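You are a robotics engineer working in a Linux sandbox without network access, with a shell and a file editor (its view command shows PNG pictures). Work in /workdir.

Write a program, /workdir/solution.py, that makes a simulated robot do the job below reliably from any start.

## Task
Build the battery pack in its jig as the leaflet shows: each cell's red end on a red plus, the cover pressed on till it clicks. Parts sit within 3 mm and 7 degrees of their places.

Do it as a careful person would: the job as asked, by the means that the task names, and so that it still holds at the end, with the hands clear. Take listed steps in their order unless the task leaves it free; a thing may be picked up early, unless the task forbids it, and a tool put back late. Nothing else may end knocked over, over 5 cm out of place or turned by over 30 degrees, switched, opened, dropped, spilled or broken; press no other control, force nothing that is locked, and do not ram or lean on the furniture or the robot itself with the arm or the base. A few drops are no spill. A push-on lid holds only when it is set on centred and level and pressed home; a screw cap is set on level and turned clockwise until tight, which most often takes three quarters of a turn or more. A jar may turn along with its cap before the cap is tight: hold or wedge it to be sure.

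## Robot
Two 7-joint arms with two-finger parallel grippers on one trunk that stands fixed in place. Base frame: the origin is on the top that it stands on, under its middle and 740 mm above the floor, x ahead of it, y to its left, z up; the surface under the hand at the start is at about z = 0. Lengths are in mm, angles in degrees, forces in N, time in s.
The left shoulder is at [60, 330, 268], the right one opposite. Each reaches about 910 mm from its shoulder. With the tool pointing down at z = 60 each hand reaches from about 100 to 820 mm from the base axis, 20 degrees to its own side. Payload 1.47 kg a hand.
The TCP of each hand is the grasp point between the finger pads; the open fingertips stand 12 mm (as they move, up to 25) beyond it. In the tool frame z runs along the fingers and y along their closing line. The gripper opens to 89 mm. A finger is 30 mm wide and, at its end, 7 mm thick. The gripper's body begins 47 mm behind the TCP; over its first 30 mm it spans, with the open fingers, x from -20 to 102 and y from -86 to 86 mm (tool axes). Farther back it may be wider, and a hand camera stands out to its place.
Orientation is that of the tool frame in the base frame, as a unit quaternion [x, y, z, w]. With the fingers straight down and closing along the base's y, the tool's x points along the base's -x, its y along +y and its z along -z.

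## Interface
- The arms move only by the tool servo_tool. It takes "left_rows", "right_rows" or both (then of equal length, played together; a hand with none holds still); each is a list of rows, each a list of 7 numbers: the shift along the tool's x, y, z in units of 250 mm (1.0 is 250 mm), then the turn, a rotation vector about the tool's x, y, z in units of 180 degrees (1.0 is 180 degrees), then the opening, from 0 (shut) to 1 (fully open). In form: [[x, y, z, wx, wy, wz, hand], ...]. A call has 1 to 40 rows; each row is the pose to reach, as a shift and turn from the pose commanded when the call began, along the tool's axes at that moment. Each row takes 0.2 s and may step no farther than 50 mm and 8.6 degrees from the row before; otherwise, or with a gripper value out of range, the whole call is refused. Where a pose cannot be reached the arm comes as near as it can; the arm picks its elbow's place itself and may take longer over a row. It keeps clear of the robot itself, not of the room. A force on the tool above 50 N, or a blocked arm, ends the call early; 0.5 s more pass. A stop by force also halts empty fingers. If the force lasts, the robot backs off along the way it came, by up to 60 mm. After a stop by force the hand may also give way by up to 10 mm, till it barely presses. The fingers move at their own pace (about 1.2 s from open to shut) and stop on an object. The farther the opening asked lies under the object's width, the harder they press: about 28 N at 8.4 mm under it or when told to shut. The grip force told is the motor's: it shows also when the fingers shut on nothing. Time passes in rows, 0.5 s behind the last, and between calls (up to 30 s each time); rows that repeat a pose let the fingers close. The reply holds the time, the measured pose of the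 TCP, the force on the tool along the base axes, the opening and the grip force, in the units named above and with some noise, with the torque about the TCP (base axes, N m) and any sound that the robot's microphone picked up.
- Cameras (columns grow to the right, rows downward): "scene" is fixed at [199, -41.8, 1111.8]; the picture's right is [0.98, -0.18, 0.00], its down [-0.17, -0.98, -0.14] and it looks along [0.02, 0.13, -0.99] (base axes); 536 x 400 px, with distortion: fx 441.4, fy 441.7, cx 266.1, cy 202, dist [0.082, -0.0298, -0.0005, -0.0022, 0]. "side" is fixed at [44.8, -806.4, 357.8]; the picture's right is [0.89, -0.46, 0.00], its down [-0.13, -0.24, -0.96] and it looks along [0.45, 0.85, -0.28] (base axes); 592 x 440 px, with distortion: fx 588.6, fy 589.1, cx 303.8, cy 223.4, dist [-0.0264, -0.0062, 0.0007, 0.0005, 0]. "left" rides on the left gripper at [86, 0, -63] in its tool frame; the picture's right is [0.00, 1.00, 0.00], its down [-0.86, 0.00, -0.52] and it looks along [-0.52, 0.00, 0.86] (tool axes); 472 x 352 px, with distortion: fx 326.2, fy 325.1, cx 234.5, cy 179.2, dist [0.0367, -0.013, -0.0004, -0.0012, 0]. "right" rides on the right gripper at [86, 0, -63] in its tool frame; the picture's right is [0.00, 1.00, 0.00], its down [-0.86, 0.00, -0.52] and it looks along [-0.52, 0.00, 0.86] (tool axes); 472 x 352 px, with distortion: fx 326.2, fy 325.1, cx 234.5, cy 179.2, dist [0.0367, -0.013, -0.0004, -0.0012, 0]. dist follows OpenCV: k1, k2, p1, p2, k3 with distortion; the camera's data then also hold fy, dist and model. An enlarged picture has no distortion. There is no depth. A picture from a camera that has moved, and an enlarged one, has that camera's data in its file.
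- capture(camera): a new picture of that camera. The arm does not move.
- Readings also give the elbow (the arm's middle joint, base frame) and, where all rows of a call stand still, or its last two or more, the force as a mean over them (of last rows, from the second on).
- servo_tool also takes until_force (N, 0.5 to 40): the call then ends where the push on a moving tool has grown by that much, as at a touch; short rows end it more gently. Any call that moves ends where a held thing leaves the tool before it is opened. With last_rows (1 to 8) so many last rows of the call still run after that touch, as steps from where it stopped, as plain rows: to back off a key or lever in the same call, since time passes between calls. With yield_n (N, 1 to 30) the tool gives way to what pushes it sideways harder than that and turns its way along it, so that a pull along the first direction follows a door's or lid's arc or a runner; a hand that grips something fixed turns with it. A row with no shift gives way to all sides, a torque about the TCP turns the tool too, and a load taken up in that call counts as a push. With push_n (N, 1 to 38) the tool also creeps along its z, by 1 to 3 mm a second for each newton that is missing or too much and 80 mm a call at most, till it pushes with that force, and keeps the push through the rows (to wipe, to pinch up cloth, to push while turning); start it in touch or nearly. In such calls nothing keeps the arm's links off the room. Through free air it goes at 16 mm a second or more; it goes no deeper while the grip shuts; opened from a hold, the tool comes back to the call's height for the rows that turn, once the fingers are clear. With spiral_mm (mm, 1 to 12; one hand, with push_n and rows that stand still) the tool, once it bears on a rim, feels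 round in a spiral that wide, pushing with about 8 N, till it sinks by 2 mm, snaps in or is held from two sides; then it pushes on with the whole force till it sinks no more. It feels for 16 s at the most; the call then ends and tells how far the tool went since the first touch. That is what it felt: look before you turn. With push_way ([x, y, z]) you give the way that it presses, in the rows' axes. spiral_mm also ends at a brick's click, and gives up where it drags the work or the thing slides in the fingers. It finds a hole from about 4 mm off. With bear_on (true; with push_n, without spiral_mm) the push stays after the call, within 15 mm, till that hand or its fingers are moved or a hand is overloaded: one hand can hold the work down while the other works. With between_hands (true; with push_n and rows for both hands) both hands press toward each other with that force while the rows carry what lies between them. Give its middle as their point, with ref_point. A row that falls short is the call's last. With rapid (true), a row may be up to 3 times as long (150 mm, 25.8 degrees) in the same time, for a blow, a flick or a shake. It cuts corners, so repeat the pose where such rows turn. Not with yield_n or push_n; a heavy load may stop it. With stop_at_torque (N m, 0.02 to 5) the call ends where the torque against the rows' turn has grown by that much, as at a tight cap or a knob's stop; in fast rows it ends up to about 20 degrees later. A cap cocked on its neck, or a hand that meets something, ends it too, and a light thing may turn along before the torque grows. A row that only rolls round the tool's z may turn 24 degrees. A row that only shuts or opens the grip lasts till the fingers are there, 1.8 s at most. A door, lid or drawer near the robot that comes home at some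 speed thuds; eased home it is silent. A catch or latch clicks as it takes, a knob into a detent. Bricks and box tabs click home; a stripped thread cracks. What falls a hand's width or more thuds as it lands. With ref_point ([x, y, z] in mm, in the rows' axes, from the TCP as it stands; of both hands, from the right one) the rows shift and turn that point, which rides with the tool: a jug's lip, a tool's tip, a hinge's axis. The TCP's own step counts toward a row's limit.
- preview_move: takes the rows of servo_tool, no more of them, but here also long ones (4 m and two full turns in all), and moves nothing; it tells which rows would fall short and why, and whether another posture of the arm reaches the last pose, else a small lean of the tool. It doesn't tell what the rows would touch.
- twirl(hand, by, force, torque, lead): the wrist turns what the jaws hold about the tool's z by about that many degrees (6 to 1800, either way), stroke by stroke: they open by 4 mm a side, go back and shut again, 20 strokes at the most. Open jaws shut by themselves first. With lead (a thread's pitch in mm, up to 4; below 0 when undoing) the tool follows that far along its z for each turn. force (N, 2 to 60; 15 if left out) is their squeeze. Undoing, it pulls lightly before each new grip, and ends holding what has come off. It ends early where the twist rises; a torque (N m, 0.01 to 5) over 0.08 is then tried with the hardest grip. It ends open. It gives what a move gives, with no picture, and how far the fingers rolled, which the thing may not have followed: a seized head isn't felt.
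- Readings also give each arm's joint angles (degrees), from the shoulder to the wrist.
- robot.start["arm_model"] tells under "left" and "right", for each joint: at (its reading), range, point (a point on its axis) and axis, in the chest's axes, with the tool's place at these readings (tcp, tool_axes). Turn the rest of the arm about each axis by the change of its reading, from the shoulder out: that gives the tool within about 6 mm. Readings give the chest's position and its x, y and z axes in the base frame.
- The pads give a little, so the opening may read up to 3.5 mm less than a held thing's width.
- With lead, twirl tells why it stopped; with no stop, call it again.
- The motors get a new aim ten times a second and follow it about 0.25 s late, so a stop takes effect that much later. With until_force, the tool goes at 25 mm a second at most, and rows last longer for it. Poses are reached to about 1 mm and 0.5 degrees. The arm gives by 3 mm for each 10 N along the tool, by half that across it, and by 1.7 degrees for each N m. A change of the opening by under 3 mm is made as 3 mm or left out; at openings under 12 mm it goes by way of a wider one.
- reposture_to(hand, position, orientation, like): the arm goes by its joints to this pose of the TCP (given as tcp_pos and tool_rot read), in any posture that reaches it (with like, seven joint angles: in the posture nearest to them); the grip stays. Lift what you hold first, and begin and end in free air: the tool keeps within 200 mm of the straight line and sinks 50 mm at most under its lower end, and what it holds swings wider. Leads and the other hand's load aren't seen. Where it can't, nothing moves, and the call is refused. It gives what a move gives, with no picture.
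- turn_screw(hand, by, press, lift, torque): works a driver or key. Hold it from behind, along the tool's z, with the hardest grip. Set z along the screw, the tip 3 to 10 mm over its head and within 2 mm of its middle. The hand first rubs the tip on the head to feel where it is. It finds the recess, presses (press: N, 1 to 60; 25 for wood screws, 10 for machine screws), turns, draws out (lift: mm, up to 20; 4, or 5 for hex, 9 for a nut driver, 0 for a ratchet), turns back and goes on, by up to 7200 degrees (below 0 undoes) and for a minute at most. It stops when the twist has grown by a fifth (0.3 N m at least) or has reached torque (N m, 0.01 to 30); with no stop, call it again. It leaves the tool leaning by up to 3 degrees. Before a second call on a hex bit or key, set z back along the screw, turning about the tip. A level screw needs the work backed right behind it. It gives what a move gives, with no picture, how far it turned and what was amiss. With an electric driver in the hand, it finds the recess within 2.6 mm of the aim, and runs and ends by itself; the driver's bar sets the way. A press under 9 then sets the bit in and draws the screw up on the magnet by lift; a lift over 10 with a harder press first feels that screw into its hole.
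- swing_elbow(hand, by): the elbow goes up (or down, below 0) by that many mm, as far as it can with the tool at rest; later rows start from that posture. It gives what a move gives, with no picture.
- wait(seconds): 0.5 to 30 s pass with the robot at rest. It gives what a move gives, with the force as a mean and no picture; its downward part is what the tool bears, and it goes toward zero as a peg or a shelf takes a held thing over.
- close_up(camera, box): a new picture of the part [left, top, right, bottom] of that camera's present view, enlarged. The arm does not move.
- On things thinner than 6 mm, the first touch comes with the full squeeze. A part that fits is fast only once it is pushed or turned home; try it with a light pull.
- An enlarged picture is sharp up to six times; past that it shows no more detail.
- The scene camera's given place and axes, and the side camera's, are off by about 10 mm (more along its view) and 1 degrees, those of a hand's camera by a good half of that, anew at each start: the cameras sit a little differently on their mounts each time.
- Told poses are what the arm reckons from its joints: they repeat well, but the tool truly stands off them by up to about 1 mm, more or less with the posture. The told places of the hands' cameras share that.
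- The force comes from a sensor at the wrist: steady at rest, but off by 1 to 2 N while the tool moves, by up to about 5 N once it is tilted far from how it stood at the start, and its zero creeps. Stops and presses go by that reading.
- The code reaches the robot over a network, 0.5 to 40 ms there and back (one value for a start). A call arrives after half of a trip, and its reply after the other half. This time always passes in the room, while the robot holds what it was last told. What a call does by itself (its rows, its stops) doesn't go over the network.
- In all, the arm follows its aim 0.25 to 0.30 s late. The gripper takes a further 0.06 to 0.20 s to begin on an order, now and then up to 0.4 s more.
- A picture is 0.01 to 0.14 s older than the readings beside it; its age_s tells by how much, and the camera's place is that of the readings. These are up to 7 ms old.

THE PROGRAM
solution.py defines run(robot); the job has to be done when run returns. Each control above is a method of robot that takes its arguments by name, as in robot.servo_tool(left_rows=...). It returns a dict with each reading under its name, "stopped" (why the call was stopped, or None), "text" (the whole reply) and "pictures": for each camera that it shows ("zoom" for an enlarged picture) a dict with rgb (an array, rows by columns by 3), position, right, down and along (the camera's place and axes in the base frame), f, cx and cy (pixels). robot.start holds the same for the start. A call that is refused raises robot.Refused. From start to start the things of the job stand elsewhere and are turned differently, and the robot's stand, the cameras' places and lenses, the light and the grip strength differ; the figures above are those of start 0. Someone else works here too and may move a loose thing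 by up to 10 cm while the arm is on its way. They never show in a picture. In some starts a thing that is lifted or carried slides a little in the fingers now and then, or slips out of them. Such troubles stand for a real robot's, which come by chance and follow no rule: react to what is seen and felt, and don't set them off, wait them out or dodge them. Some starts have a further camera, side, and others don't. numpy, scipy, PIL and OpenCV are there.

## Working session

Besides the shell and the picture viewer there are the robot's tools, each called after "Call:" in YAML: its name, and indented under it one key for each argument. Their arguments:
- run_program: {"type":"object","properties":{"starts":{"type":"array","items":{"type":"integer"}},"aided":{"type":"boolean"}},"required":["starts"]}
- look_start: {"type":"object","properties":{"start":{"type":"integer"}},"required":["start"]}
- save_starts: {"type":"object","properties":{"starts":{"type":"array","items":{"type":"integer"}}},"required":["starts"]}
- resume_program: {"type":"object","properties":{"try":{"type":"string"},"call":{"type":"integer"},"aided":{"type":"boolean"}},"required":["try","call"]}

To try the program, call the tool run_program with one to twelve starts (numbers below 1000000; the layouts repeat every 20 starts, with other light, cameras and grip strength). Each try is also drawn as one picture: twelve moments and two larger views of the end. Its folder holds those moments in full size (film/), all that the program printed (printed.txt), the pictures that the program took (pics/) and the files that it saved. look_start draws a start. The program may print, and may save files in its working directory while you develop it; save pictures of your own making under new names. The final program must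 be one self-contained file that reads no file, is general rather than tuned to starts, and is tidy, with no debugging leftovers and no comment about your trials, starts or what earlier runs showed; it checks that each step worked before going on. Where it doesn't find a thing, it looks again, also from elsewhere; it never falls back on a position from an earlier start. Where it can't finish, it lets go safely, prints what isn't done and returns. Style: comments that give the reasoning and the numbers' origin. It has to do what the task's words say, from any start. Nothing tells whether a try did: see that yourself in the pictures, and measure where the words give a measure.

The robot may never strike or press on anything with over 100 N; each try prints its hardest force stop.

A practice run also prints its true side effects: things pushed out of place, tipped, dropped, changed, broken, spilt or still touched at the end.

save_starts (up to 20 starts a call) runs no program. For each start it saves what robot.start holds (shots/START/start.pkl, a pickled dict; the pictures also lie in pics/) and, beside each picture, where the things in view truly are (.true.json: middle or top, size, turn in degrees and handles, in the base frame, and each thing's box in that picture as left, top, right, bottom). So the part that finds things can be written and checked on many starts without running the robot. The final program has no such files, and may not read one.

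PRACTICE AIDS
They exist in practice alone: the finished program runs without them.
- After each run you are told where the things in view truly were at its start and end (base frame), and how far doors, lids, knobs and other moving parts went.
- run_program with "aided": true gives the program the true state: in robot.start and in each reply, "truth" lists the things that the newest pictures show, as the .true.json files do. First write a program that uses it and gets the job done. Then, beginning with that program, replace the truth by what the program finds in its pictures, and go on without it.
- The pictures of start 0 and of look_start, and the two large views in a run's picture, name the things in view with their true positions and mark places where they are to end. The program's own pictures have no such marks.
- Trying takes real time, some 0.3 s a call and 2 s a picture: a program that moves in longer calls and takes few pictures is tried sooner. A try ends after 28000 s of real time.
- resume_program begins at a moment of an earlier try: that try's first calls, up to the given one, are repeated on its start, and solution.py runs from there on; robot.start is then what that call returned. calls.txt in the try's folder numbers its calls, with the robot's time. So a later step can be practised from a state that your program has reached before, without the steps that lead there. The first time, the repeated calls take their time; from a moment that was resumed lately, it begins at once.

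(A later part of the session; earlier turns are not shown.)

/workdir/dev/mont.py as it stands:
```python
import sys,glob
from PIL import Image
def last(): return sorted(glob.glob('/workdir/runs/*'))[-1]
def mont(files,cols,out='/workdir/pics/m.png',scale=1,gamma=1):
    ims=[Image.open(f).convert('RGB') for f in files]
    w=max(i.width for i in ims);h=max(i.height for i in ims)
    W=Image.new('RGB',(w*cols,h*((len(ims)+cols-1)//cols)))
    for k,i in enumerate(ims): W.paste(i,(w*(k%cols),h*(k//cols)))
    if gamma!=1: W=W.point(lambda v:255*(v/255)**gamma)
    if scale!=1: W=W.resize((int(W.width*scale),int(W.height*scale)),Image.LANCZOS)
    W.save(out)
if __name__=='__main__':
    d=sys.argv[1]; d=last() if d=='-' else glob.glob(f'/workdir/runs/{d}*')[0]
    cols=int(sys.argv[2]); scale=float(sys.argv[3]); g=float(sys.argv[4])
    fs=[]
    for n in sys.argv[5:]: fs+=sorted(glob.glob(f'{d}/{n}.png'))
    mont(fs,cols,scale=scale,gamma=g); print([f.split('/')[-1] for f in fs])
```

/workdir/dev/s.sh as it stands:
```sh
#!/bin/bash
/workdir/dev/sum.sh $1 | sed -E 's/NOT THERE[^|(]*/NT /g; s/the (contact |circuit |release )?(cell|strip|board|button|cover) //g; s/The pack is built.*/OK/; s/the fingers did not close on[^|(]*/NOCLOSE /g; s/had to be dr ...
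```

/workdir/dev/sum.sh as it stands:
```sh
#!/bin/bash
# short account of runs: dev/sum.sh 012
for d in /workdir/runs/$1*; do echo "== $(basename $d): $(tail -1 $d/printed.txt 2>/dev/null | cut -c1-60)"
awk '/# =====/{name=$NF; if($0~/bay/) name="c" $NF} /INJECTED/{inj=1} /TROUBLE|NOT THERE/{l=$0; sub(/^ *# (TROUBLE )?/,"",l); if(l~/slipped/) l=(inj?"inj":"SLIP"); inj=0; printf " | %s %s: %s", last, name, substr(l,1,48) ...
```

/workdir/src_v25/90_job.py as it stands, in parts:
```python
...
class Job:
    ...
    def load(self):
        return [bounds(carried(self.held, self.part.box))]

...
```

Call:
run_program:
  starts: [432,435,441,438,434,427]
  aided: true

```text
start 432: the program ran to its end; ended at 1421 s after 911 calls; force stops 0; side effects: none; picture: runs/030_start432/film.png
truly, at the start (base frame, mm): battery cell middle [292.0, 216.0, 15.0], turned -81.0 degrees; battery cell middle [298.0, 184.0, 15.0], turned -81.0 degrees; battery cell middle [303.0, 151.0, 15.0], turned -81.0 degrees; battery cell middle [308.0, 118.0, 15.0], turned -81.0 degrees; battery cell middle [313.0, 86.0, 15.0], turned -81.0 degrees; contact strip middle [392.0, 130.0, 20.0], turned -81.0 degrees; contact strip middle [432.0, 136.0, 20.0], turned -81.0 degrees; circuit board middle [587.0, -290.0, 7.0], turned -177.0 degrees; release button middle [194.0, -119.0, 23.0], turned -85.0 degrees; battery cover middle [333.0, -298.0, 21.0], turned 148.0 degrees; battery lower shell middle [308.0, -76.0, 22.0], turned -81.0 degrees; battery leaflet middle [590.0, 56.0, 133.0], turned -89.0 degrees
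truly, at the end (base frame, mm): battery cell middle [313.0, -107.0, 19.0], turned 99.0 degrees; battery cell middle [306.0, -63.0, 19.0], turned 99.0 degrees; battery cell middle [317.0, -129.0, 19.0], turned -81.0 degrees; battery cell middle [310.0, -85.0, 19.0], turned -81.0 degrees; battery cell middle [302.0, -41.0, 19.0], turned 99.0 degrees; contact strip middle [273.0, -91.0, 26.0], turned -81.0 degrees; contact strip middle [345.0, -80.0, 26.0], turned -81.0 degrees; circuit board middle [310.0, -85.0, 37.0], turned -81.0 degrees; release button middle [299.0, -16.0, 33.0], turned -81.0 degrees; battery cover middle [308.0, -76.0, 39.0], turned -81.0 degrees; battery lower shell middle [308.0, -76.0, 22.0], turned -81.0 degrees; battery leaflet middle [592.0, 54.0, 133.0], turned -87.0 degrees
The pack is built and its cover has clicked.

start 435: the program ran to its end; ended at 1592 s after 1031 calls; force stops 0; side effects: none; picture: runs/030_start435/film.png
truly, at the start (base frame, mm): battery cell middle [292.0, 216.0, 15.0], turned -81.0 degrees; battery cell middle [298.0, 184.0, 15.0], turned -81.0 degrees; battery cell middle [303.0, 151.0, 15.0], turned -81.0 degrees; battery cell middle [308.0, 118.0, 15.0], turned -81.0 degrees; battery cell middle [313.0, 86.0, 15.0], turned -81.0 degrees; contact strip middle [392.0, 130.0, 20.0], turned -81.0 degrees; contact strip middle [432.0, 136.0, 20.0], turned -81.0 degrees; circuit board middle [621.0, -338.0, 7.0], turned 87.0 degrees; release button middle [396.0, -353.0, 23.0], turned 146.0 degrees; battery cover middle [241.0, -354.0, 21.0], turned 157.0 degrees; battery leaflet middle [606.0, 45.0, 133.0], turned -83.0 degrees; battery lower shell middle [308.0, -76.0,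 22.0], turned -81.0 degrees
truly, at the end (base frame, mm): battery cell middle [306.0, -62.0, 19.0], turned 99.0 degrees; battery cell middle [316.0, -128.0, 19.0], turned -81.0 degrees; battery cell middle [309.0, -85.0, 19.0], turned -81.0 degrees; battery cell middle [313.0, -106.0, 19.0], turned -81.0 degrees; battery cell middle [303.0, -40.0, 19.0], turned -81.0 degrees; contact strip middle [346.0, -79.0, 26.0], turned -81.0 degrees; contact strip middle [273.0, -90.0, 26.0], turned -81.0 degrees; circuit board middle [310.0, -84.0, 37.0], turned -81.0 degrees; release button middle [299.0, -15.0, 33.0], turned -81.0 degrees; battery cover middle [308.0, -75.0, 39.0], turned -81.0 degrees; battery lower shell middle [308.0, -75.0, 22.0], turned -81.0 degrees; battery leaflet middle [606.0, 45.0, 133.0], turned -83.0 degrees
The pack is built and its cover has clicked.

start 441: the program ran to its end; ended at 1350 s after 923 calls; force stops 0; side effects: none; picture: runs/030_start441/film.png
truly, at the start (base frame, mm): battery cell middle [242.0, 216.0, 15.0], turned -81.0 degrees; battery cell middle [248.0, 184.0, 15.0], turned -81.0 degrees; battery cell middle [253.0, 151.0, 15.0], turned -81.0 degrees; battery cell middle [258.0, 118.0, 15.0], turned -81.0 degrees; battery cell middle [264.0, 86.0, 15.0], turned -81.0 degrees; contact strip middle [342.0, 130.0, 20.0], turned -81.0 degrees; contact strip middle [382.0, 136.0, 20.0], turned -81.0 degrees; circuit board middle [498.0, -396.0, 7.0], turned -78.0 degrees; release button middle [375.0, -18.0, 23.0], turned -162.0 degrees; battery cover middle [206.0, -315.0, 21.0], turned 105.0 degrees; battery leaflet middle [542.0, -24.0, 133.0], turned -91.0 degrees; battery lower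 shell middle [258.0, -76.0, 22.0], turned -81.0 degrees
truly, at the end (base frame, mm): battery cell middle [263.0, -107.0, 19.0], turned 99.0 degrees; battery cell middle [256.0, -62.0, 19.0], turned 99.0 degrees; battery cell middle [267.0, -128.0, 19.0], turned -80.0 degrees; battery cell middle [260.0, -85.0, 19.0], turned -81.0 degrees; battery cell middle [253.0, -41.0, 19.0], turned -81.0 degrees; contact strip middle [295.0, -79.0, 26.0], turned -81.0 degrees; contact strip middle [224.0, -90.0, 26.0], turned -81.0 degrees; circuit board middle [260.0, -84.0, 37.0], turned -81.0 degrees; release button middle [249.0, -15.0, 33.0], turned -81.0 degrees; battery cover middle [258.0, -76.0, 39.0], turned -81.0 degrees; battery lower shell middle [258.0, -76.0, 22.0], turned -81.0 degrees; battery leaflet middle [542.0, -24.0, 133.0], turned -91.0 degrees
The pack is built and its cover has clicked.

start 438: the program ran to its end; ended at 871 s after 601 calls; force stops 0; side effects: none; picture: runs/030_start438/film.png
truly, at the start (base frame, mm): battery cell middle [292.0, 216.0, 15.0], turned -81.0 degrees; battery cell middle [298.0, 184.0, 15.0], turned -81.0 degrees; battery cell middle [303.0, 151.0, 15.0], turned -81.0 degrees; battery cell middle [308.0, 118.0, 15.0], turned -81.0 degrees; battery cell middle [313.0, 86.0, 15.0], turned -81.0 degrees; contact strip middle [392.0, 130.0, 20.0], turned -81.0 degrees; contact strip middle [432.0, 136.0, 20.0], turned -81.0 degrees; circuit board middle [452.0, -97.0, 7.0], turned -88.0 degrees; release button middle [335.0, -213.0, 23.0], turned 144.0 degrees; battery cover middle [267.0, -373.0, 21.0], turned 57.0 degrees; battery lower shell middle [308.0, -76.0, 22.0], turned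 -81.0 degrees; battery leaflet middle [609.0, -94.0, 133.0], turned -89.0 degrees
truly, at the end (base frame, mm): battery cell middle [313.0, -107.0, 19.0], turned 99.0 degrees; battery cell middle [307.0, -63.0, 19.0], turned 99.0 degrees; battery cell middle [317.0, -128.0, 19.0], turned -81.0 degrees; battery cell middle [309.0, -84.0, 19.0], turned -81.0 degrees; battery cell middle [303.0, -41.0, 19.0], turned -81.0 degrees; contact strip middle [345.0, -79.0, 26.0], turned -81.0 degrees; contact strip middle [274.0, -91.0, 26.0], turned -81.0 degrees; circuit board middle [311.0, -85.0, 37.0], turned -81.0 degrees; release button middle [299.0, -16.0, 33.0], turned 99.0 degrees; battery cover middle [309.0, -76.0, 39.0], turned -81.0 degrees; battery lower shell middle [309.0, -76.0, 22.0], turned -81.0 degrees; battery leaflet middle [609.0, -94.0, 133.0], turned -89.0 degrees
The pack is built and its cover has clicked.

start 434: the program ran to its end; ended at 1096 s after 752 calls; force stops 0; side effects: none; picture: runs/030_start434/film.png
truly, at the start (base frame, mm): battery cell middle [292.0, 266.0, 15.0], turned -81.0 degrees; battery cell middle [298.0, 234.0, 15.0], turned -81.0 degrees; battery cell middle [303.0, 201.0, 15.0], turned -81.0 degrees; battery cell middle [308.0, 168.0, 15.0], turned -81.0 degrees; battery cell middle [313.0, 136.0, 15.0], turned -81.0 degrees; contact strip middle [392.0, 180.0, 20.0], turned -81.0 degrees; contact strip middle [432.0, 186.0, 20.0], turned -81.0 degrees; circuit board middle [423.0, 27.0, 7.0], turned 87.0 degrees; release button middle [466.0, -261.0, 23.0], turned 166.0 degrees; battery cover middle [356.0, -227.0, 21.0], turned -81.0 degrees; battery lower shell middle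 [308.0, -26.0, 22.0], turned -81.0 degrees; battery leaflet middle [623.0, -8.0, 133.0], turned -81.0 degrees
truly, at the end (base frame, mm): battery cell middle [313.0, -56.0, 19.0], turned 99.0 degrees; battery cell middle [306.0, -12.0, 19.0], turned 99.0 degrees; battery cell middle [317.0, -79.0, 19.0], turned -81.0 degrees; battery cell middle [310.0, -34.0, 19.0], turned -81.0 degrees; battery cell middle [303.0, 9.0, 19.0], turned -81.0 degrees; contact strip middle [346.0, -28.0, 26.0], turned -81.0 degrees; contact strip middle [273.0, -40.0, 26.0], turned -81.0 degrees; circuit board middle [310.0, -35.0, 37.0], turned -81.0 degrees; release button middle [299.0, 34.0, 33.0], turned -81.0 degrees; battery cover middle [308.0, -26.0, 39.0], turned -81.0 degrees; battery lower shell middle [308.0, -26.0, 22.0], turned -81.0 degrees; battery leaflet middle [623.0, -8.0, 133.0], turned -81.0 degrees
The pack is built and its cover has clicked.

start 427: the program ran to its end; ended at 1380 s after 911 calls; force stops 0; side effects: none; picture: runs/030_start427/film.png
truly, at the start (base frame, mm): battery cell middle [292.0, 216.0, 15.0], turned -81.0 degrees; battery cell middle [298.0, 184.0, 15.0], turned -81.0 degrees; battery cell middle [303.0, 151.0, 15.0], turned -81.0 degrees; battery cell middle [308.0, 118.0, 15.0], turned -81.0 degrees; battery cell middle [313.0, 86.0, 15.0], turned -81.0 degrees; contact strip middle [392.0, 130.0, 20.0], turned -81.0 degrees; contact strip middle [432.0, 136.0, 20.0], turned -81.0 degrees; circuit board middle [435.0, -467.0, 7.0], turned -14.0 degrees; release button middle [437.0, -88.0, 23.0], turned -33.0 degrees; battery cover middle [348.0, -306.0, 21.0], turned 114.0 degrees; battery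 leaflet middle [610.0, -64.0, 133.0], turned -80.0 degrees; battery lower shell middle [308.0, -76.0, 22.0], turned -81.0 degrees
truly, at the end (base frame, mm): battery cell middle [313.0, -106.0, 19.0], turned 99.0 degrees; battery cell middle [306.0, -62.0, 19.0], turned 99.0 degrees; battery cell middle [317.0, -128.0, 19.0], turned -81.0 degrees; battery cell middle [309.0, -85.0, 19.0], turned -81.0 degrees; battery cell middle [303.0, -40.0, 19.0], turned -81.0 degrees; contact strip middle [273.0, -91.0, 26.0], turned 99.0 degrees; contact strip middle [345.0, -79.0, 26.0], turned -81.0 degrees; circuit board middle [310.0, -84.0, 37.0], turned -81.0 degrees; release button middle [299.0, -15.0, 33.0], turned 99.0 degrees; battery cover middle [308.0, -76.0, 39.0], turned -81.0 degrees; battery lower shell middle [308.0, -76.0, 22.0], turned -81.0 degrees; battery leaflet middle [610.0, -64.0, 133.0], turned -80.0 degrees
The pack is built and its cover has clicked.
```

```bash
cd /workdir && cat > dev/t47.py <<'EOF'
import pickle,sys,numpy as np
for run in sys.argv[1:]:
    log=pickle.load(open(f'/workdir/runs/{run}/log.pkl','rb')); last=None; seen={}; lastn=0
    for n,(name,k,r) in enumerate(log):
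        if isinstance(r,dict) and r.get('truth') and name in('start','capture','close_up'):
            for t in r['truth']:
                if t['name']=='battery leaflet':
                    v=(tuple(np.round(t['centre'])),round(t['yaw']))
                    if last and v!=last: print(run,'leaflet moved between calls',lastn,n,last,v)
                    last=v; lastn=n
            st=[t for t in r['truth'] if 'strip' in t['name']]
            if len(st)==2: seen['strips']=(n,[t['tilt'] for t in st])
            for t in r['truth']:
                if t['name'].split()[-1] in('board','button','cover'): seen[t['name'].split()[-1]]=t['tilt']
    print(run,len(log),seen)
EOF
python3 dev/t47.py $(ls runs | grep ^030); W=330 dev/s.sh 030_start432
```

```text
030_start427 907 {'strips': (905, [3, 0]), 'board': 0, 'button': 0, 'cover': 0}
030_start432 leaflet moved between calls 508 526 ((np.float64(590.0), np.float64(56.0), np.float64(133.0)), -89) ((np.float64(594.0), np.float64(51.0), np.float64(133.0)), -87)
030_start432 leaflet moved between calls 526 531 ((np.float64(594.0), np.float64(51.0), np.float64(133.0)), -87) ((np.float64(592.0), np.float64(53.0), np.float64(133.0)), -87)
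030_start432 leaflet moved between calls 547 566 ((np.float64(592.0), np.float64(53.0), np.float64(133.0)), -87) ((np.float64(592.0), np.float64(54.0), np.float64(133.0)), -87)
030_start432 905 {'strips': (903, [4, 0]), 'board': 0, 'button': 0, 'cover': 0}
030_start434 749 {'strips': (747, [4, 4]), 'board': 0, 'button': 0, 'cover': 0}
030_start435 1028 {'strips': (1026, [3, 4]), 'board': 0, 'button': 0, 'cover': 0}
030_start438 600 {'strips': (598, [0, 4]), 'board': 0, 'button': 0, 'cover': 0}
030_start441 918 {'strips': (916, [0, 4]), 'board': 0, 'button': 0, 'cover': 0}
== 030_start432: OK
 | 77 c1: inj | 338 strip: inj | 479 board: inj | 550 board: inj | 664 button: inj | 726 cover: inj | 790 cover: inj
  extra: c1 2
```

```bash
cd /workdir && awk '/^[0-9]/{n=$1} (n>=500 && n<=528)' runs/030_start432/calls.log | grep -v "preview" | sed -E 's/ w [0-9.]+ [0-9.]+//; s/ +/ /g; s/circuit //; s/\.[0-9]([],])/\1/g' | cut -c1-150 | uniq; python3 - <<'EOF'
import sys,glob
sys.path.insert(0,'/workdir/dev')
from mont import mont
fs=sorted(glob.glob('/workdir/runs/030_start432/fit05[0-3]*.png')); print([f[-22:] for f in fs]); mont(fs[:4],4,scale=.7)
EOF
```

```text
500 wait {'seconds': 0.5} t 722.8 [392, -75, 181] f [1, -0, 1] q [14, 11, 17, 112, 10, 80, -152] {'head pan, tilt': [-6, 58]}
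501 capture 
 # loose [board 0.64 [577, -269, 6] -169 0] [cover 0.47 [332, -300, 21] 148 0] [button 0.78 [192, -120, 23] 97 0]
502 servo t 753.5 [392, -75, 181] f [1, -0, 1] q [14, 11, 17, 112, 10, 80, -152] {'head pan, tilt': [-6, 58]}
503 repos t 755.8 [557, -258, 141] f [0, 0, 0] q [4, 12, 4, 117, -1, 51, -137] {'head pan, tilt': [-6, 58]}
504 wait {'seconds': 0.5} t 756.8 [557, -258, 141] f [0, 0, 0] q [4, 12, 4, 117, -1, 51, -137] {'head pan, tilt': [-6, 58]}
505 close_u {'box': [39, 12, 413, 291]} 
506 repos t 761.8 [596, -279, 142] f [0, 0, 0] q [8, 18, -3, 108, 1, 54, 38] {'head pan, tilt': [-6, 58]}
507 wait {'seconds': 0.5} t 762.8 [596, -279, 142] f [0, 0, 0] q [8, 18, -3, 108, 1, 54, 38] {'head pan, tilt': [-6, 58]}
508 close_u {'box': [42, 11, 416, 290]} 
 # locate board 0.73 truth err [ 0.1 1.3 -0] yaw 0.3 tilt 0
509 servo t 765.8 [596, -279, 142] f [0, 0, 0] q [8, 18, -3, 108, 1, 54, 38] {'head pan, tilt': [-6, 58]}
510 repos t 767.4 [306, -78, 78] f [-0, -0, 0] q [44, -6, 2, 152, 0, 34, 36] {'head pan, tilt': [-6, 58]}
512 servo {'until_force': 5} t 768.4 [307, -78, 69] f [0, 0, 0] q [44, -5, 2, 152, 0, 32, 36] {'head pan, tilt': [-6, 58]}
513 servo {'until_force': 3} t 770.8 [307, -78, 61] f [0, 0, 0] q [43, -3, 2, 153, 0, 31, 36] {'head pan, tilt': [-6, 58]}
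514 servo {'until_force': 5} t 771.9 [320, -76, 61] f [0, -0, 0] q [43, -2, 2, 150, 0, 31, 35] {'head pan, tilt': [-6, 58]}
515 servo {'until_force': 3} t 777.1 [329, -74, 61] f [-1, 0, 0] q [42, 0, 1, 149, 0, 31, 34] stopped in row 23 (right hand): the force on the tool ch
516 servo t 779.3 [308, -78, 61] f [0, -0, 0] q [43, -3, 2, 152, 0, 31, 36] {'head pan, tilt': [-6, 58]}
517 servo {'until_force': 5} t 780.4 [295, -80, 61] f [0, 0, 0] q [44, -5, 3, 155, 0, 30, 37] {'head pan, tilt': [-6, 58]}
518 servo {'until_force': 3} t 785.8 [286, -82, 61] f [1, 0, 0] q [44, -6, 4, 156, 1, 30, 38] stopped in row 24 (right hand): the force on the tool ch
519 servo t 787.9 [307, -78, 61] f [0, -0, 0] q [43, -3, 3, 153, 0, 31, 36] {'head pan, tilt': [-6, 58]}
 # STEADY [(36.680086806020185), (37.00079114106539)] 0.0
520 servo t 788.9 [307, -78, 79] f [0, 0, 0] q [43, -6, 3, 152, 1, 34, 36] {'head pan, tilt': [-6, 58]}
521 servo t 790.5 [307, -78, 79] f [0, 0, 0] q [43, -6, 3, 152, 1, 34, 36] {'head pan, tilt': [-6, 58]}
522 repos t 792.0 [555, -272, 78] f [-0, 0, 0] q [6, 18, 0, 121, 0, 41, -4] {'head pan, tilt': [-6, 58]}
 # grip 0 34 0 0.0 0.005083653280961972
524 servo {'until_force': 8} t 793.9 [555, -271, 44] f [0, -0, 0] q [6, 22, 0, 122, 0, 36, -4] {'head pan, tilt': [-6, 58]}
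525 wait {'seconds': 0.5} t 795.0 [554, -271, 44] f [0, -0, 0] q [6, 22, 0, 122, 0, 36, -4] {'head pan, tilt': [-6, 58]}
526 close_u {'box': [0, 0, 472, 352]} 
 # near board 0.0 [0. 0. 0. 0. 0. 0.] truth err [ 7.1 88.3 -0] yaw -3.7 tilt 0
527 servo t 796.2 [554, -271, 79] f [0, 0, 0] q [6, 17, 0, 121, 0, 41, -4] {'head pan, tilt': [-6, 58]}
528 servo t 797.7 [554, -271, 79] f [0, 0, 0] q [6, 17, 0, 121, 0, 41, -4] {'head pan, tilt': [-6, 58]}
['fit0508_062_locate.png', 'fit0508_063_locate.png', '2/fit0526_064_near.png', 'fit0534_065_locate.png', 'fit0534_066_locate.png']
```

View /workdir/pics/m.png

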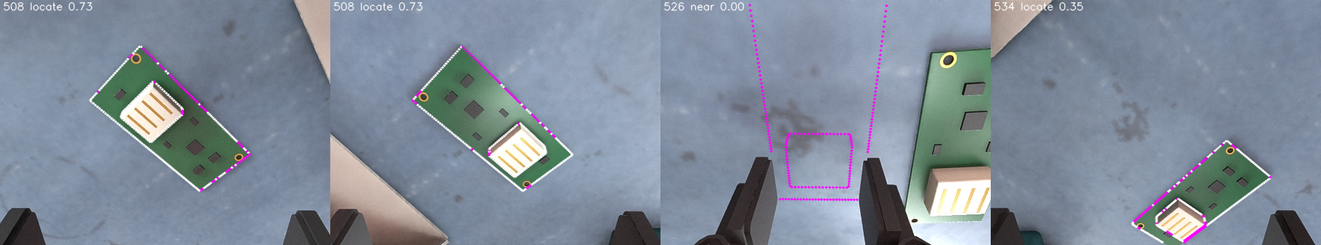

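```bash
cd /workdir && ls && wc -l src/*.py && cat src/60_room.py
```

```text
__pycache__
dev
pics
runs
shots
solution.py
solution_v25.py
src
src_v20
src_v25
start0
  114 src/10_head.py
  211 src/20_arm.py
  155 src/30_pictures.py
  322 src/40_parts.py
   82 src/50_jig.py
  142 src/60_room.py
  115 src/70_grips.py
  192 src/80_bench.py
  420 src/90_job.py
 1753 total


# --------------------------------------------------------------------------------- room

def gap(cloud, tool, boxes):
    """Least distance from a cloud of points to boxes that ride on the tool."""
    local = carried(inverse(tool), cloud)
    local = local[np.linalg.norm(local, axis=1) < 320]
    if not len(local):
        return 50.0
    return min(np.linalg.norm(local - np.clip(local, low, high), axis=1).min() for low, high in boxes)


def lowest(tool, boxes):
    return carried(tool, np.vstack([corners(*box) for box in boxes]))[:, 2].min()


class Room:
    """The tall things that the hand has to keep clear of, and moves between them."""

    def __init__(self, arm, shoulders):
        self.arm, self.shoulders = arm, shoulders
        # The right arm's column, the left one with its arm on top, their flanges, and the mast.
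        posts = [(*shoulders[0][:2], 55, 280), (*shoulders[1][:2], 55, 600)]
        posts += [(*shoulder[:2], 75, 16) for shoulder in shoulders] + [(x, 0, 35, 280) for x in (-40, 0, 40)]
        self.body = np.array([(x + radius * math.cos(a), y + radius * math.sin(a), z)
                              for x, y, radius, top in posts for a in np.arange(0, 6.2, .3) for z in range(0, top, 15)])
        self.tall = self.body
        self.covered = np.zeros((0, 3))      # the ground that no picture shows as bare bench
        self.level = BUTTON.high[2] + 6      # moves stay over the highest part on the bench

    def map_ground(self, views):
        """Finds the ground that no picture shows as bench, and gives the leaflets: where some
        picture shows paper on that ground, its straight near edge is a leaflet's foot."""
        cells = np.stack(np.meshgrid(np.arange(150, 900, 5), np.arange(-900, 700, 5), [0]), axis=-1)[:, :, 0]
        ground = cells.reshape(-1, 3)
        paper, bench = np.zeros((2, len(ground)), bool)
        for view in views:
            white = cv2.morphologyEx(np.uint8(view.colour('white') > .5), cv2.MORPH_CLOSE, np.ones((5, 5)))
            sheets = np.zeros(white.shape, bool)
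            for blob, middle, area in view.blobs(white, 0):
                if area > 6000 and all(np.linalg.norm((middle - s)[:2]) > 200 for s in self.shoulders):
                    sheets |= blob
            shown = view.shows(ground)
            u, v = np.round(view.project(ground[shown])).astype(int).T
            paper[shown] |= sheets[v, u]
            bench[shown] |= cv2.erode(view.colour('bench'), np.ones((3, 3)))[v, u] > .8
        stainless = cv2.morphologyEx(np.uint8(~bench).reshape(cells.shape[:2]), cv2.MORPH_OPEN, np.ones((3, 3)))
        self.covered = cells[stainless > 0]
        mask = cv2.morphologyEx(np.uint8(paper & ~bench).reshape(cells.shape[:2]), cv2.MORPH_CLOSE, np.ones((7, 7)))
        count, labels = cv2.connectedComponents(mask)
        leaflets = []
        for label in range(1, count):
            covered = cells[labels == label]
            depths = {yaw: covered @ rot('z', yaw)[:, 0] for yaw in range(-30, 31)}
            yaw = max(depths, key=lambda yaw: (depths[yaw] < depths[yaw].min() + 12).sum())
            foot = covered[depths[yaw] < depths[yaw].min() + 12] @ rot('z', yaw)
            if len(covered) > 400 and np.ptp(foot[:, 1]) > 60:
                # The easel is 195 mm deep and 265 mm high; its sheet leans back by 20 degrees.
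                near, left, right = foot[:, 0].min(), foot[:, 1].max(), foot[:, 1].min()
                wedge = np.vstack([lattice((near + .3 * z, right, z), (near + 195, left, z), 14)
                                   for z in range(0, 281, 14)])
                skin = (wedge[:, 0] < near + .3 * wedge[:, 2] + 1) | np.isin(wedge[:, 1], (left, right))
                leaflets.append(wedge[skin | (wedge[:, 2] == 280)] @ rot('z', yaw).T)
        self.tall = np.vstack([self.body, *leaflets])
        return leaflets

    def postures(self, tool):
        """Unlike postures that reach a pose, with their costs, best first: off the joints'
        limits, in one upright plane (the told pose then errs alike each time), elbow high.
        The wrist is never flipped, since that swings the hand far out."""
        kinematics = self.arm.kinematics

        def cost(joints):
            return (np.maximum(20 - kinematics.margins(joints), 0).sum() * 3 + .2 * abs(joints[2])
                    + .3 * abs(joints[4]) - .2 * kinematics.forward(joints)[1][2]
                    + .05 * abs(joints - self.arm.joints).sum())

        best = []
        for joints in sorted((q for q in kinematics.postures(tool) if abs(q[4]) < 90), key=cost):
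            if all(abs(joints - other).max() > 25 for _, other in best):
                best.append((cost(joints), joints))
        return best[:3]

    def above(self, tool, boxes):
        """The pose over this one at which the hand can travel."""
        return raised(tool, max(0, self.level + 3 - lowest(tool, boxes)))

    def way_clear(self, legs, boxes):
        """Whether the hand stays high and off the tall things along lines in joint space."""
        tools = [self.arm.kinematics.forward(q)[0] for first, last in itertools.pairwise([self.arm.joints, *legs])
                 for q in np.linspace(first, last, 4 + int(abs(last - first).max() / 6))]
        heights = [lowest(tool, boxes) for tool in tools]
        if min(heights) < min(self.level, heights[0] - 1):
            return False
        gaps = [gap(self.tall, tool, boxes) for tool in tools]
        return min(gaps) >= min(20, gaps[0] - 1, gaps[-1] - 1) and gaps[-1] > 3

    def route(self, joints, boxes, detours):
        """The postures by which the hand gets to this one, or none.  A line in joint space bulges
        toward the leaflet; a detour draws its middle, start or end in toward the shoulder."""
        kinematics = self.arm.kinematics
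        if self.way_clear([joints], boxes):
            return [joints]
        for inward, share in itertools.product((80, 160), (.5, 0, 1)) if detours else ():
            between = self.arm.joints + share * (joints - self.arm.joints)
            tool = kinematics.forward(between)[0]
            tool[:2, 3] += inward * unit((kinematics.shoulder - tool[:3, 3])[:2])
            via = min(kinematics.postures(tool), key=lambda q: abs(q - between).sum(), default=None)
            if via is not None and self.way_clear([via, joints], boxes):
                return [via, joints]
        return []

    def swing(self, joints):
        """Goes to a posture; in three legs where the robot finds the swing too wide for one."""
        if self.arm.held_width and not self.arm.glide(joints):
            return False
        return self.arm.jump(joints) or all(
            self.arm.jump(leg) for leg in np.linspace(self.arm.joints, joints, 4)[1:])

    def travel(self, goal, load=(), onward=None):
        """Takes the tool to a pose, as low as the way allows, and in a posture from which it
        can go straight on to onward.  load holds the boxes of what is carried."""
        arm = self.arm
        boxes = hand_boxes(arm.opening) + list(load)
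        dead_ends = []
        for lift in (0, 15, 40, 100, 200):
            rise = goal[2, 3] + lift - arm.aim[2, 3]
            for _, joints in self.postures(raised(goal, lift)):
                if any(abs(joints - other).max() < 25 for other in dead_ends):
                    continue
                if lift and rise > 5 and not self.way_clear([joints], boxes):
                    arm.line(raised(arm.aim, rise))
                    rise = 0
                if (legs := self.route(joints, boxes, lift >= 40)) and all(self.swing(leg) for leg in legs):
                    if (not lift or arm.can_reach(goal) and arm.line(goal)) and (
                            onward is None or arm.can_reach(onward)):
                        return True
                    dead_ends.append(joints)
                    if len(dead_ends) == 2:
                        return False
        return False
```

```bash
cd /workdir && cat dev/t46.py && cat dev/t47.py && cat dev/final.sh && cat dev/runs20.txt && ls runs | tail -20
```

```text
# planning with displaced parts, on a kinematic stand-in for the robot: t46.py run count seed
__name__='x'; exec(open('/workdir/dev/t20.py').read())
run=sys.argv[1]; rng=np.random.default_rng(int(sys.argv[3])+int(run.split('start')[1]))
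log,arm,eye,views,room,shell=prep(run); K=arm.kinematics
st=pickle.load(open(f'/workdir/runs/{run}/states.pkl','rb')); st=st[min(st)]; shell=st['shell']; room.tall=st['tall']; room.covered=st['covered']
P={p.name:p for p in PARTS}; T=truth(int(run.split('start')[1])%20)
def follow(goal):
    q=arm.joints; six=six_of(inverse(arm.aim)@goal); n=1+int(np.linalg.norm(six[:3])/100)
    for k in range(1,n+1):
        c=K.postures(arm.aim@nudge(six*k/n))
        if not c: return None
        b=min(c,key=lambda r:abs(r-q).sum())
        if abs(b-q).max()>45: return None
        q=b
    return q
def setq(q): arm.joints=q; arm.aim=arm.tool=K.forward(q)[0]; return True
def line(goal,*a,**k):
    q=follow(goal); return q is not None and setq(q)
def opening(w): arm.opening=arm.aim_opening=min(w,89)
arm.line=line; arm.jump=arm.glide=setq; arm.can_reach=lambda g:follow(g) is not None; arm.set_opening=opening
job=Job.__new__(Job); job.arm,job.eye,job.room=arm,eye,room; b=job.bench=Bench(arm,eye,room); b.shell=shell; b.holders=st['holders']; job.barred=[]; job.grooves=[]; job.to_do=[]
seats={p[0].part:shell@p[0].seat for p in PANELS}
home={part:pose((*t['centre'][:2],0),rot('z',t['yaw'])) for part in (BOARD,BUTTON,COVER) for t in T if t['name'].endswith(part.name.split()[-1])}
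def attempt(part,place,first):
    out=[]; arm.held_width=None; opening(89)
    n=sum(1 for _ in b.lookouts(part,place))
    if n<2: out.append(f'lookouts {n}')
    if first:
        tools=[shell@pose((3,0,37+tip_reach(0)),downward(y)) for y in ACROSS]
        if not any(job.touch(t,3,0) for t in sorted(tools,key=job.reach_cost)): return out+['STEADY'],None
        job.rise()
    try: grip,lift=job.approach(part,place)
    except Trouble as e: return out+['APPROACH '+str(e)[-12:]],None
    tool=withdrawn(place@grip.tool,lift); line(tool)
    job.part,job.grip,job.held=part,grip,inverse(tool)@place; arm.held_width=arm.opening=grip.width; job.rise()
    def carry(seat):
        tool=seat@inverse(job.held); return room.travel(room.above(tool,job.boxes()),job.load(),raised(tool,ENTRIES[part].lead))
    if grip.use==SEAT:
        if carry(min(twins(part,seats[part]),key=lambda t:job.reach_cost(t@inverse(job.held)))): return out+['ok'],None
        out.append('CARRY')
    for _,spot in best_first(list(itertools.islice(job.better_spots(part,place,grip,job.held),10)))[:4]:
        job.rise()
        if carry(spot): return out+['aside'],spot
    return out+['NOSPOT'],None
def trial(part,place):
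    b.loose=[Sighting(.7,p,q) for p,q in home.items() if p is not part]; b.balked=[]; job.barred=[]
    room.level=BUTTON.high[2]+6+FLOOR*(part is not BOARD); setq(room.postures(shell@pose((0,0,150),downward(0)))[0][1]); out=[]; spot=place
    for k in range(4):
        o,spot=attempt(part,spot,k==0); out+=o
        if spot is None: break
    return out
if len(sys.argv)<=4:
  N=0
  for part in home:
    for k in range(int(sys.argv[2])):
        b.loose=[Sighting(.7,p,q) for p,q in home.items() if p is not part]
        for _ in range(99):
            a=rng.uniform(0,360); place=pose(rot('z',a)[:,0]*rng.uniform(70,100))@home[part]@pose(turn=rot('z',rng.uniform(-25,25)))
            if gap(b.clutter(part,place),place,[(part.low-(0,0,9),part.high)])>12 and carried(place,part.box)[:,0].min()>-50: break
        out=trial(part,place); N+=1
        if out not in(['ok'],['aside','ok']): print(run,part.name.split()[-1],place[:2,3].round(),round(heading(place)),out,flush=True)
  print(run[9:],'done',N)
else:
    part=[p for p in PARTS if sys.argv[4] in p.name][0]; x,y,h=map(float,sys.argv[5:8])
    wc=room.way_clear
    def spy(legs,boxes):
        tools=[K.forward(q)[0] for f,l in itertools.pairwise([arm.joints,*legs]) for q in np.linspace(f,l,7)]
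        r=wc(legs,boxes); print(len(legs),r,tools[0][:3,3].round(),tools[-1][:3,3].round(),'q7',round(arm.joints[6]),round(legs[-1][6]),'gap',[round(gap(room.tall,t,boxes)) for t in tools],'low',round(min(lowest(t,boxes) for t in tools))); return r
    room.way_clear=spy; print(bounds(room.tall[len(room.body):][room.tall[len(room.body):][:,1]>-400]))
    print(trial(part,pose((x,y,0),rot('z',h))))
import pickle,sys,numpy as np
for run in sys.argv[1:]:
    log=pickle.load(open(f'/workdir/runs/{run}/log.pkl','rb')); last=None; seen={}; lastn=0
    for n,(name,k,r) in enumerate(log):
        if isinstance(r,dict) and r.get('truth') and name in('start','capture','close_up'):
            for t in r['truth']:
                if t['name']=='battery leaflet':
                    v=(tuple(np.round(t['centre'])),round(t['yaw']))
                    if last and v!=last: print(run,'leaflet moved between calls',lastn,n,last,v)
                    last=v; lastn=n
            st=[t for t in r['truth'] if 'strip' in t['name']]
            if len(st)==2: seen['strips']=(n,[t['tilt'] for t in st])
            for t in r['truth']:
                if t['name'].split()[-1] in('board','button','cover'): seen[t['name'].split()[-1]]=t['tilt']
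    print(run,len(log),seen)
#!/bin/bash
# the final program: the source without its debugging lines
cd /workdir && cat src/*.py | python3 -c "
import sys,re
s=sys.stdin.read()
s=re.sub(r'        for view in views:\n +show\(.*\n','',s)
s=re.sub(r'(?m)^ +(dbg|show)\(.*\n','',s)
s=re.sub(r'(?m)^ +self.force = .*\n','',s)
s=s.replace('except Trouble as trouble:\n                self.balked','except Trouble:\n                self.balked')
sys.stdout.write(s)" > ${1:-solution.py} && python3 -m py_compile ${1:-solution.py} && wc -l ${1:-solution.py}
021_start102
021_start104
021_start106
021_start107
021_start108
023_start113
023_start114
023_start115
023_start120
023_start130
024_start116
024_start118
024_start12
024_start39
027_start303
027_start305
027_start311
027_start317
027_start321
027_start329
027_start329
028_start321
028_start400
028_start401
028_start402
028_start404
028_start406
028_start410
028_start412
028_start413
028_start414
028_start415
028_start418
029_start321
030_start427
030_start432
030_start434
030_start435
030_start438
030_start441
```

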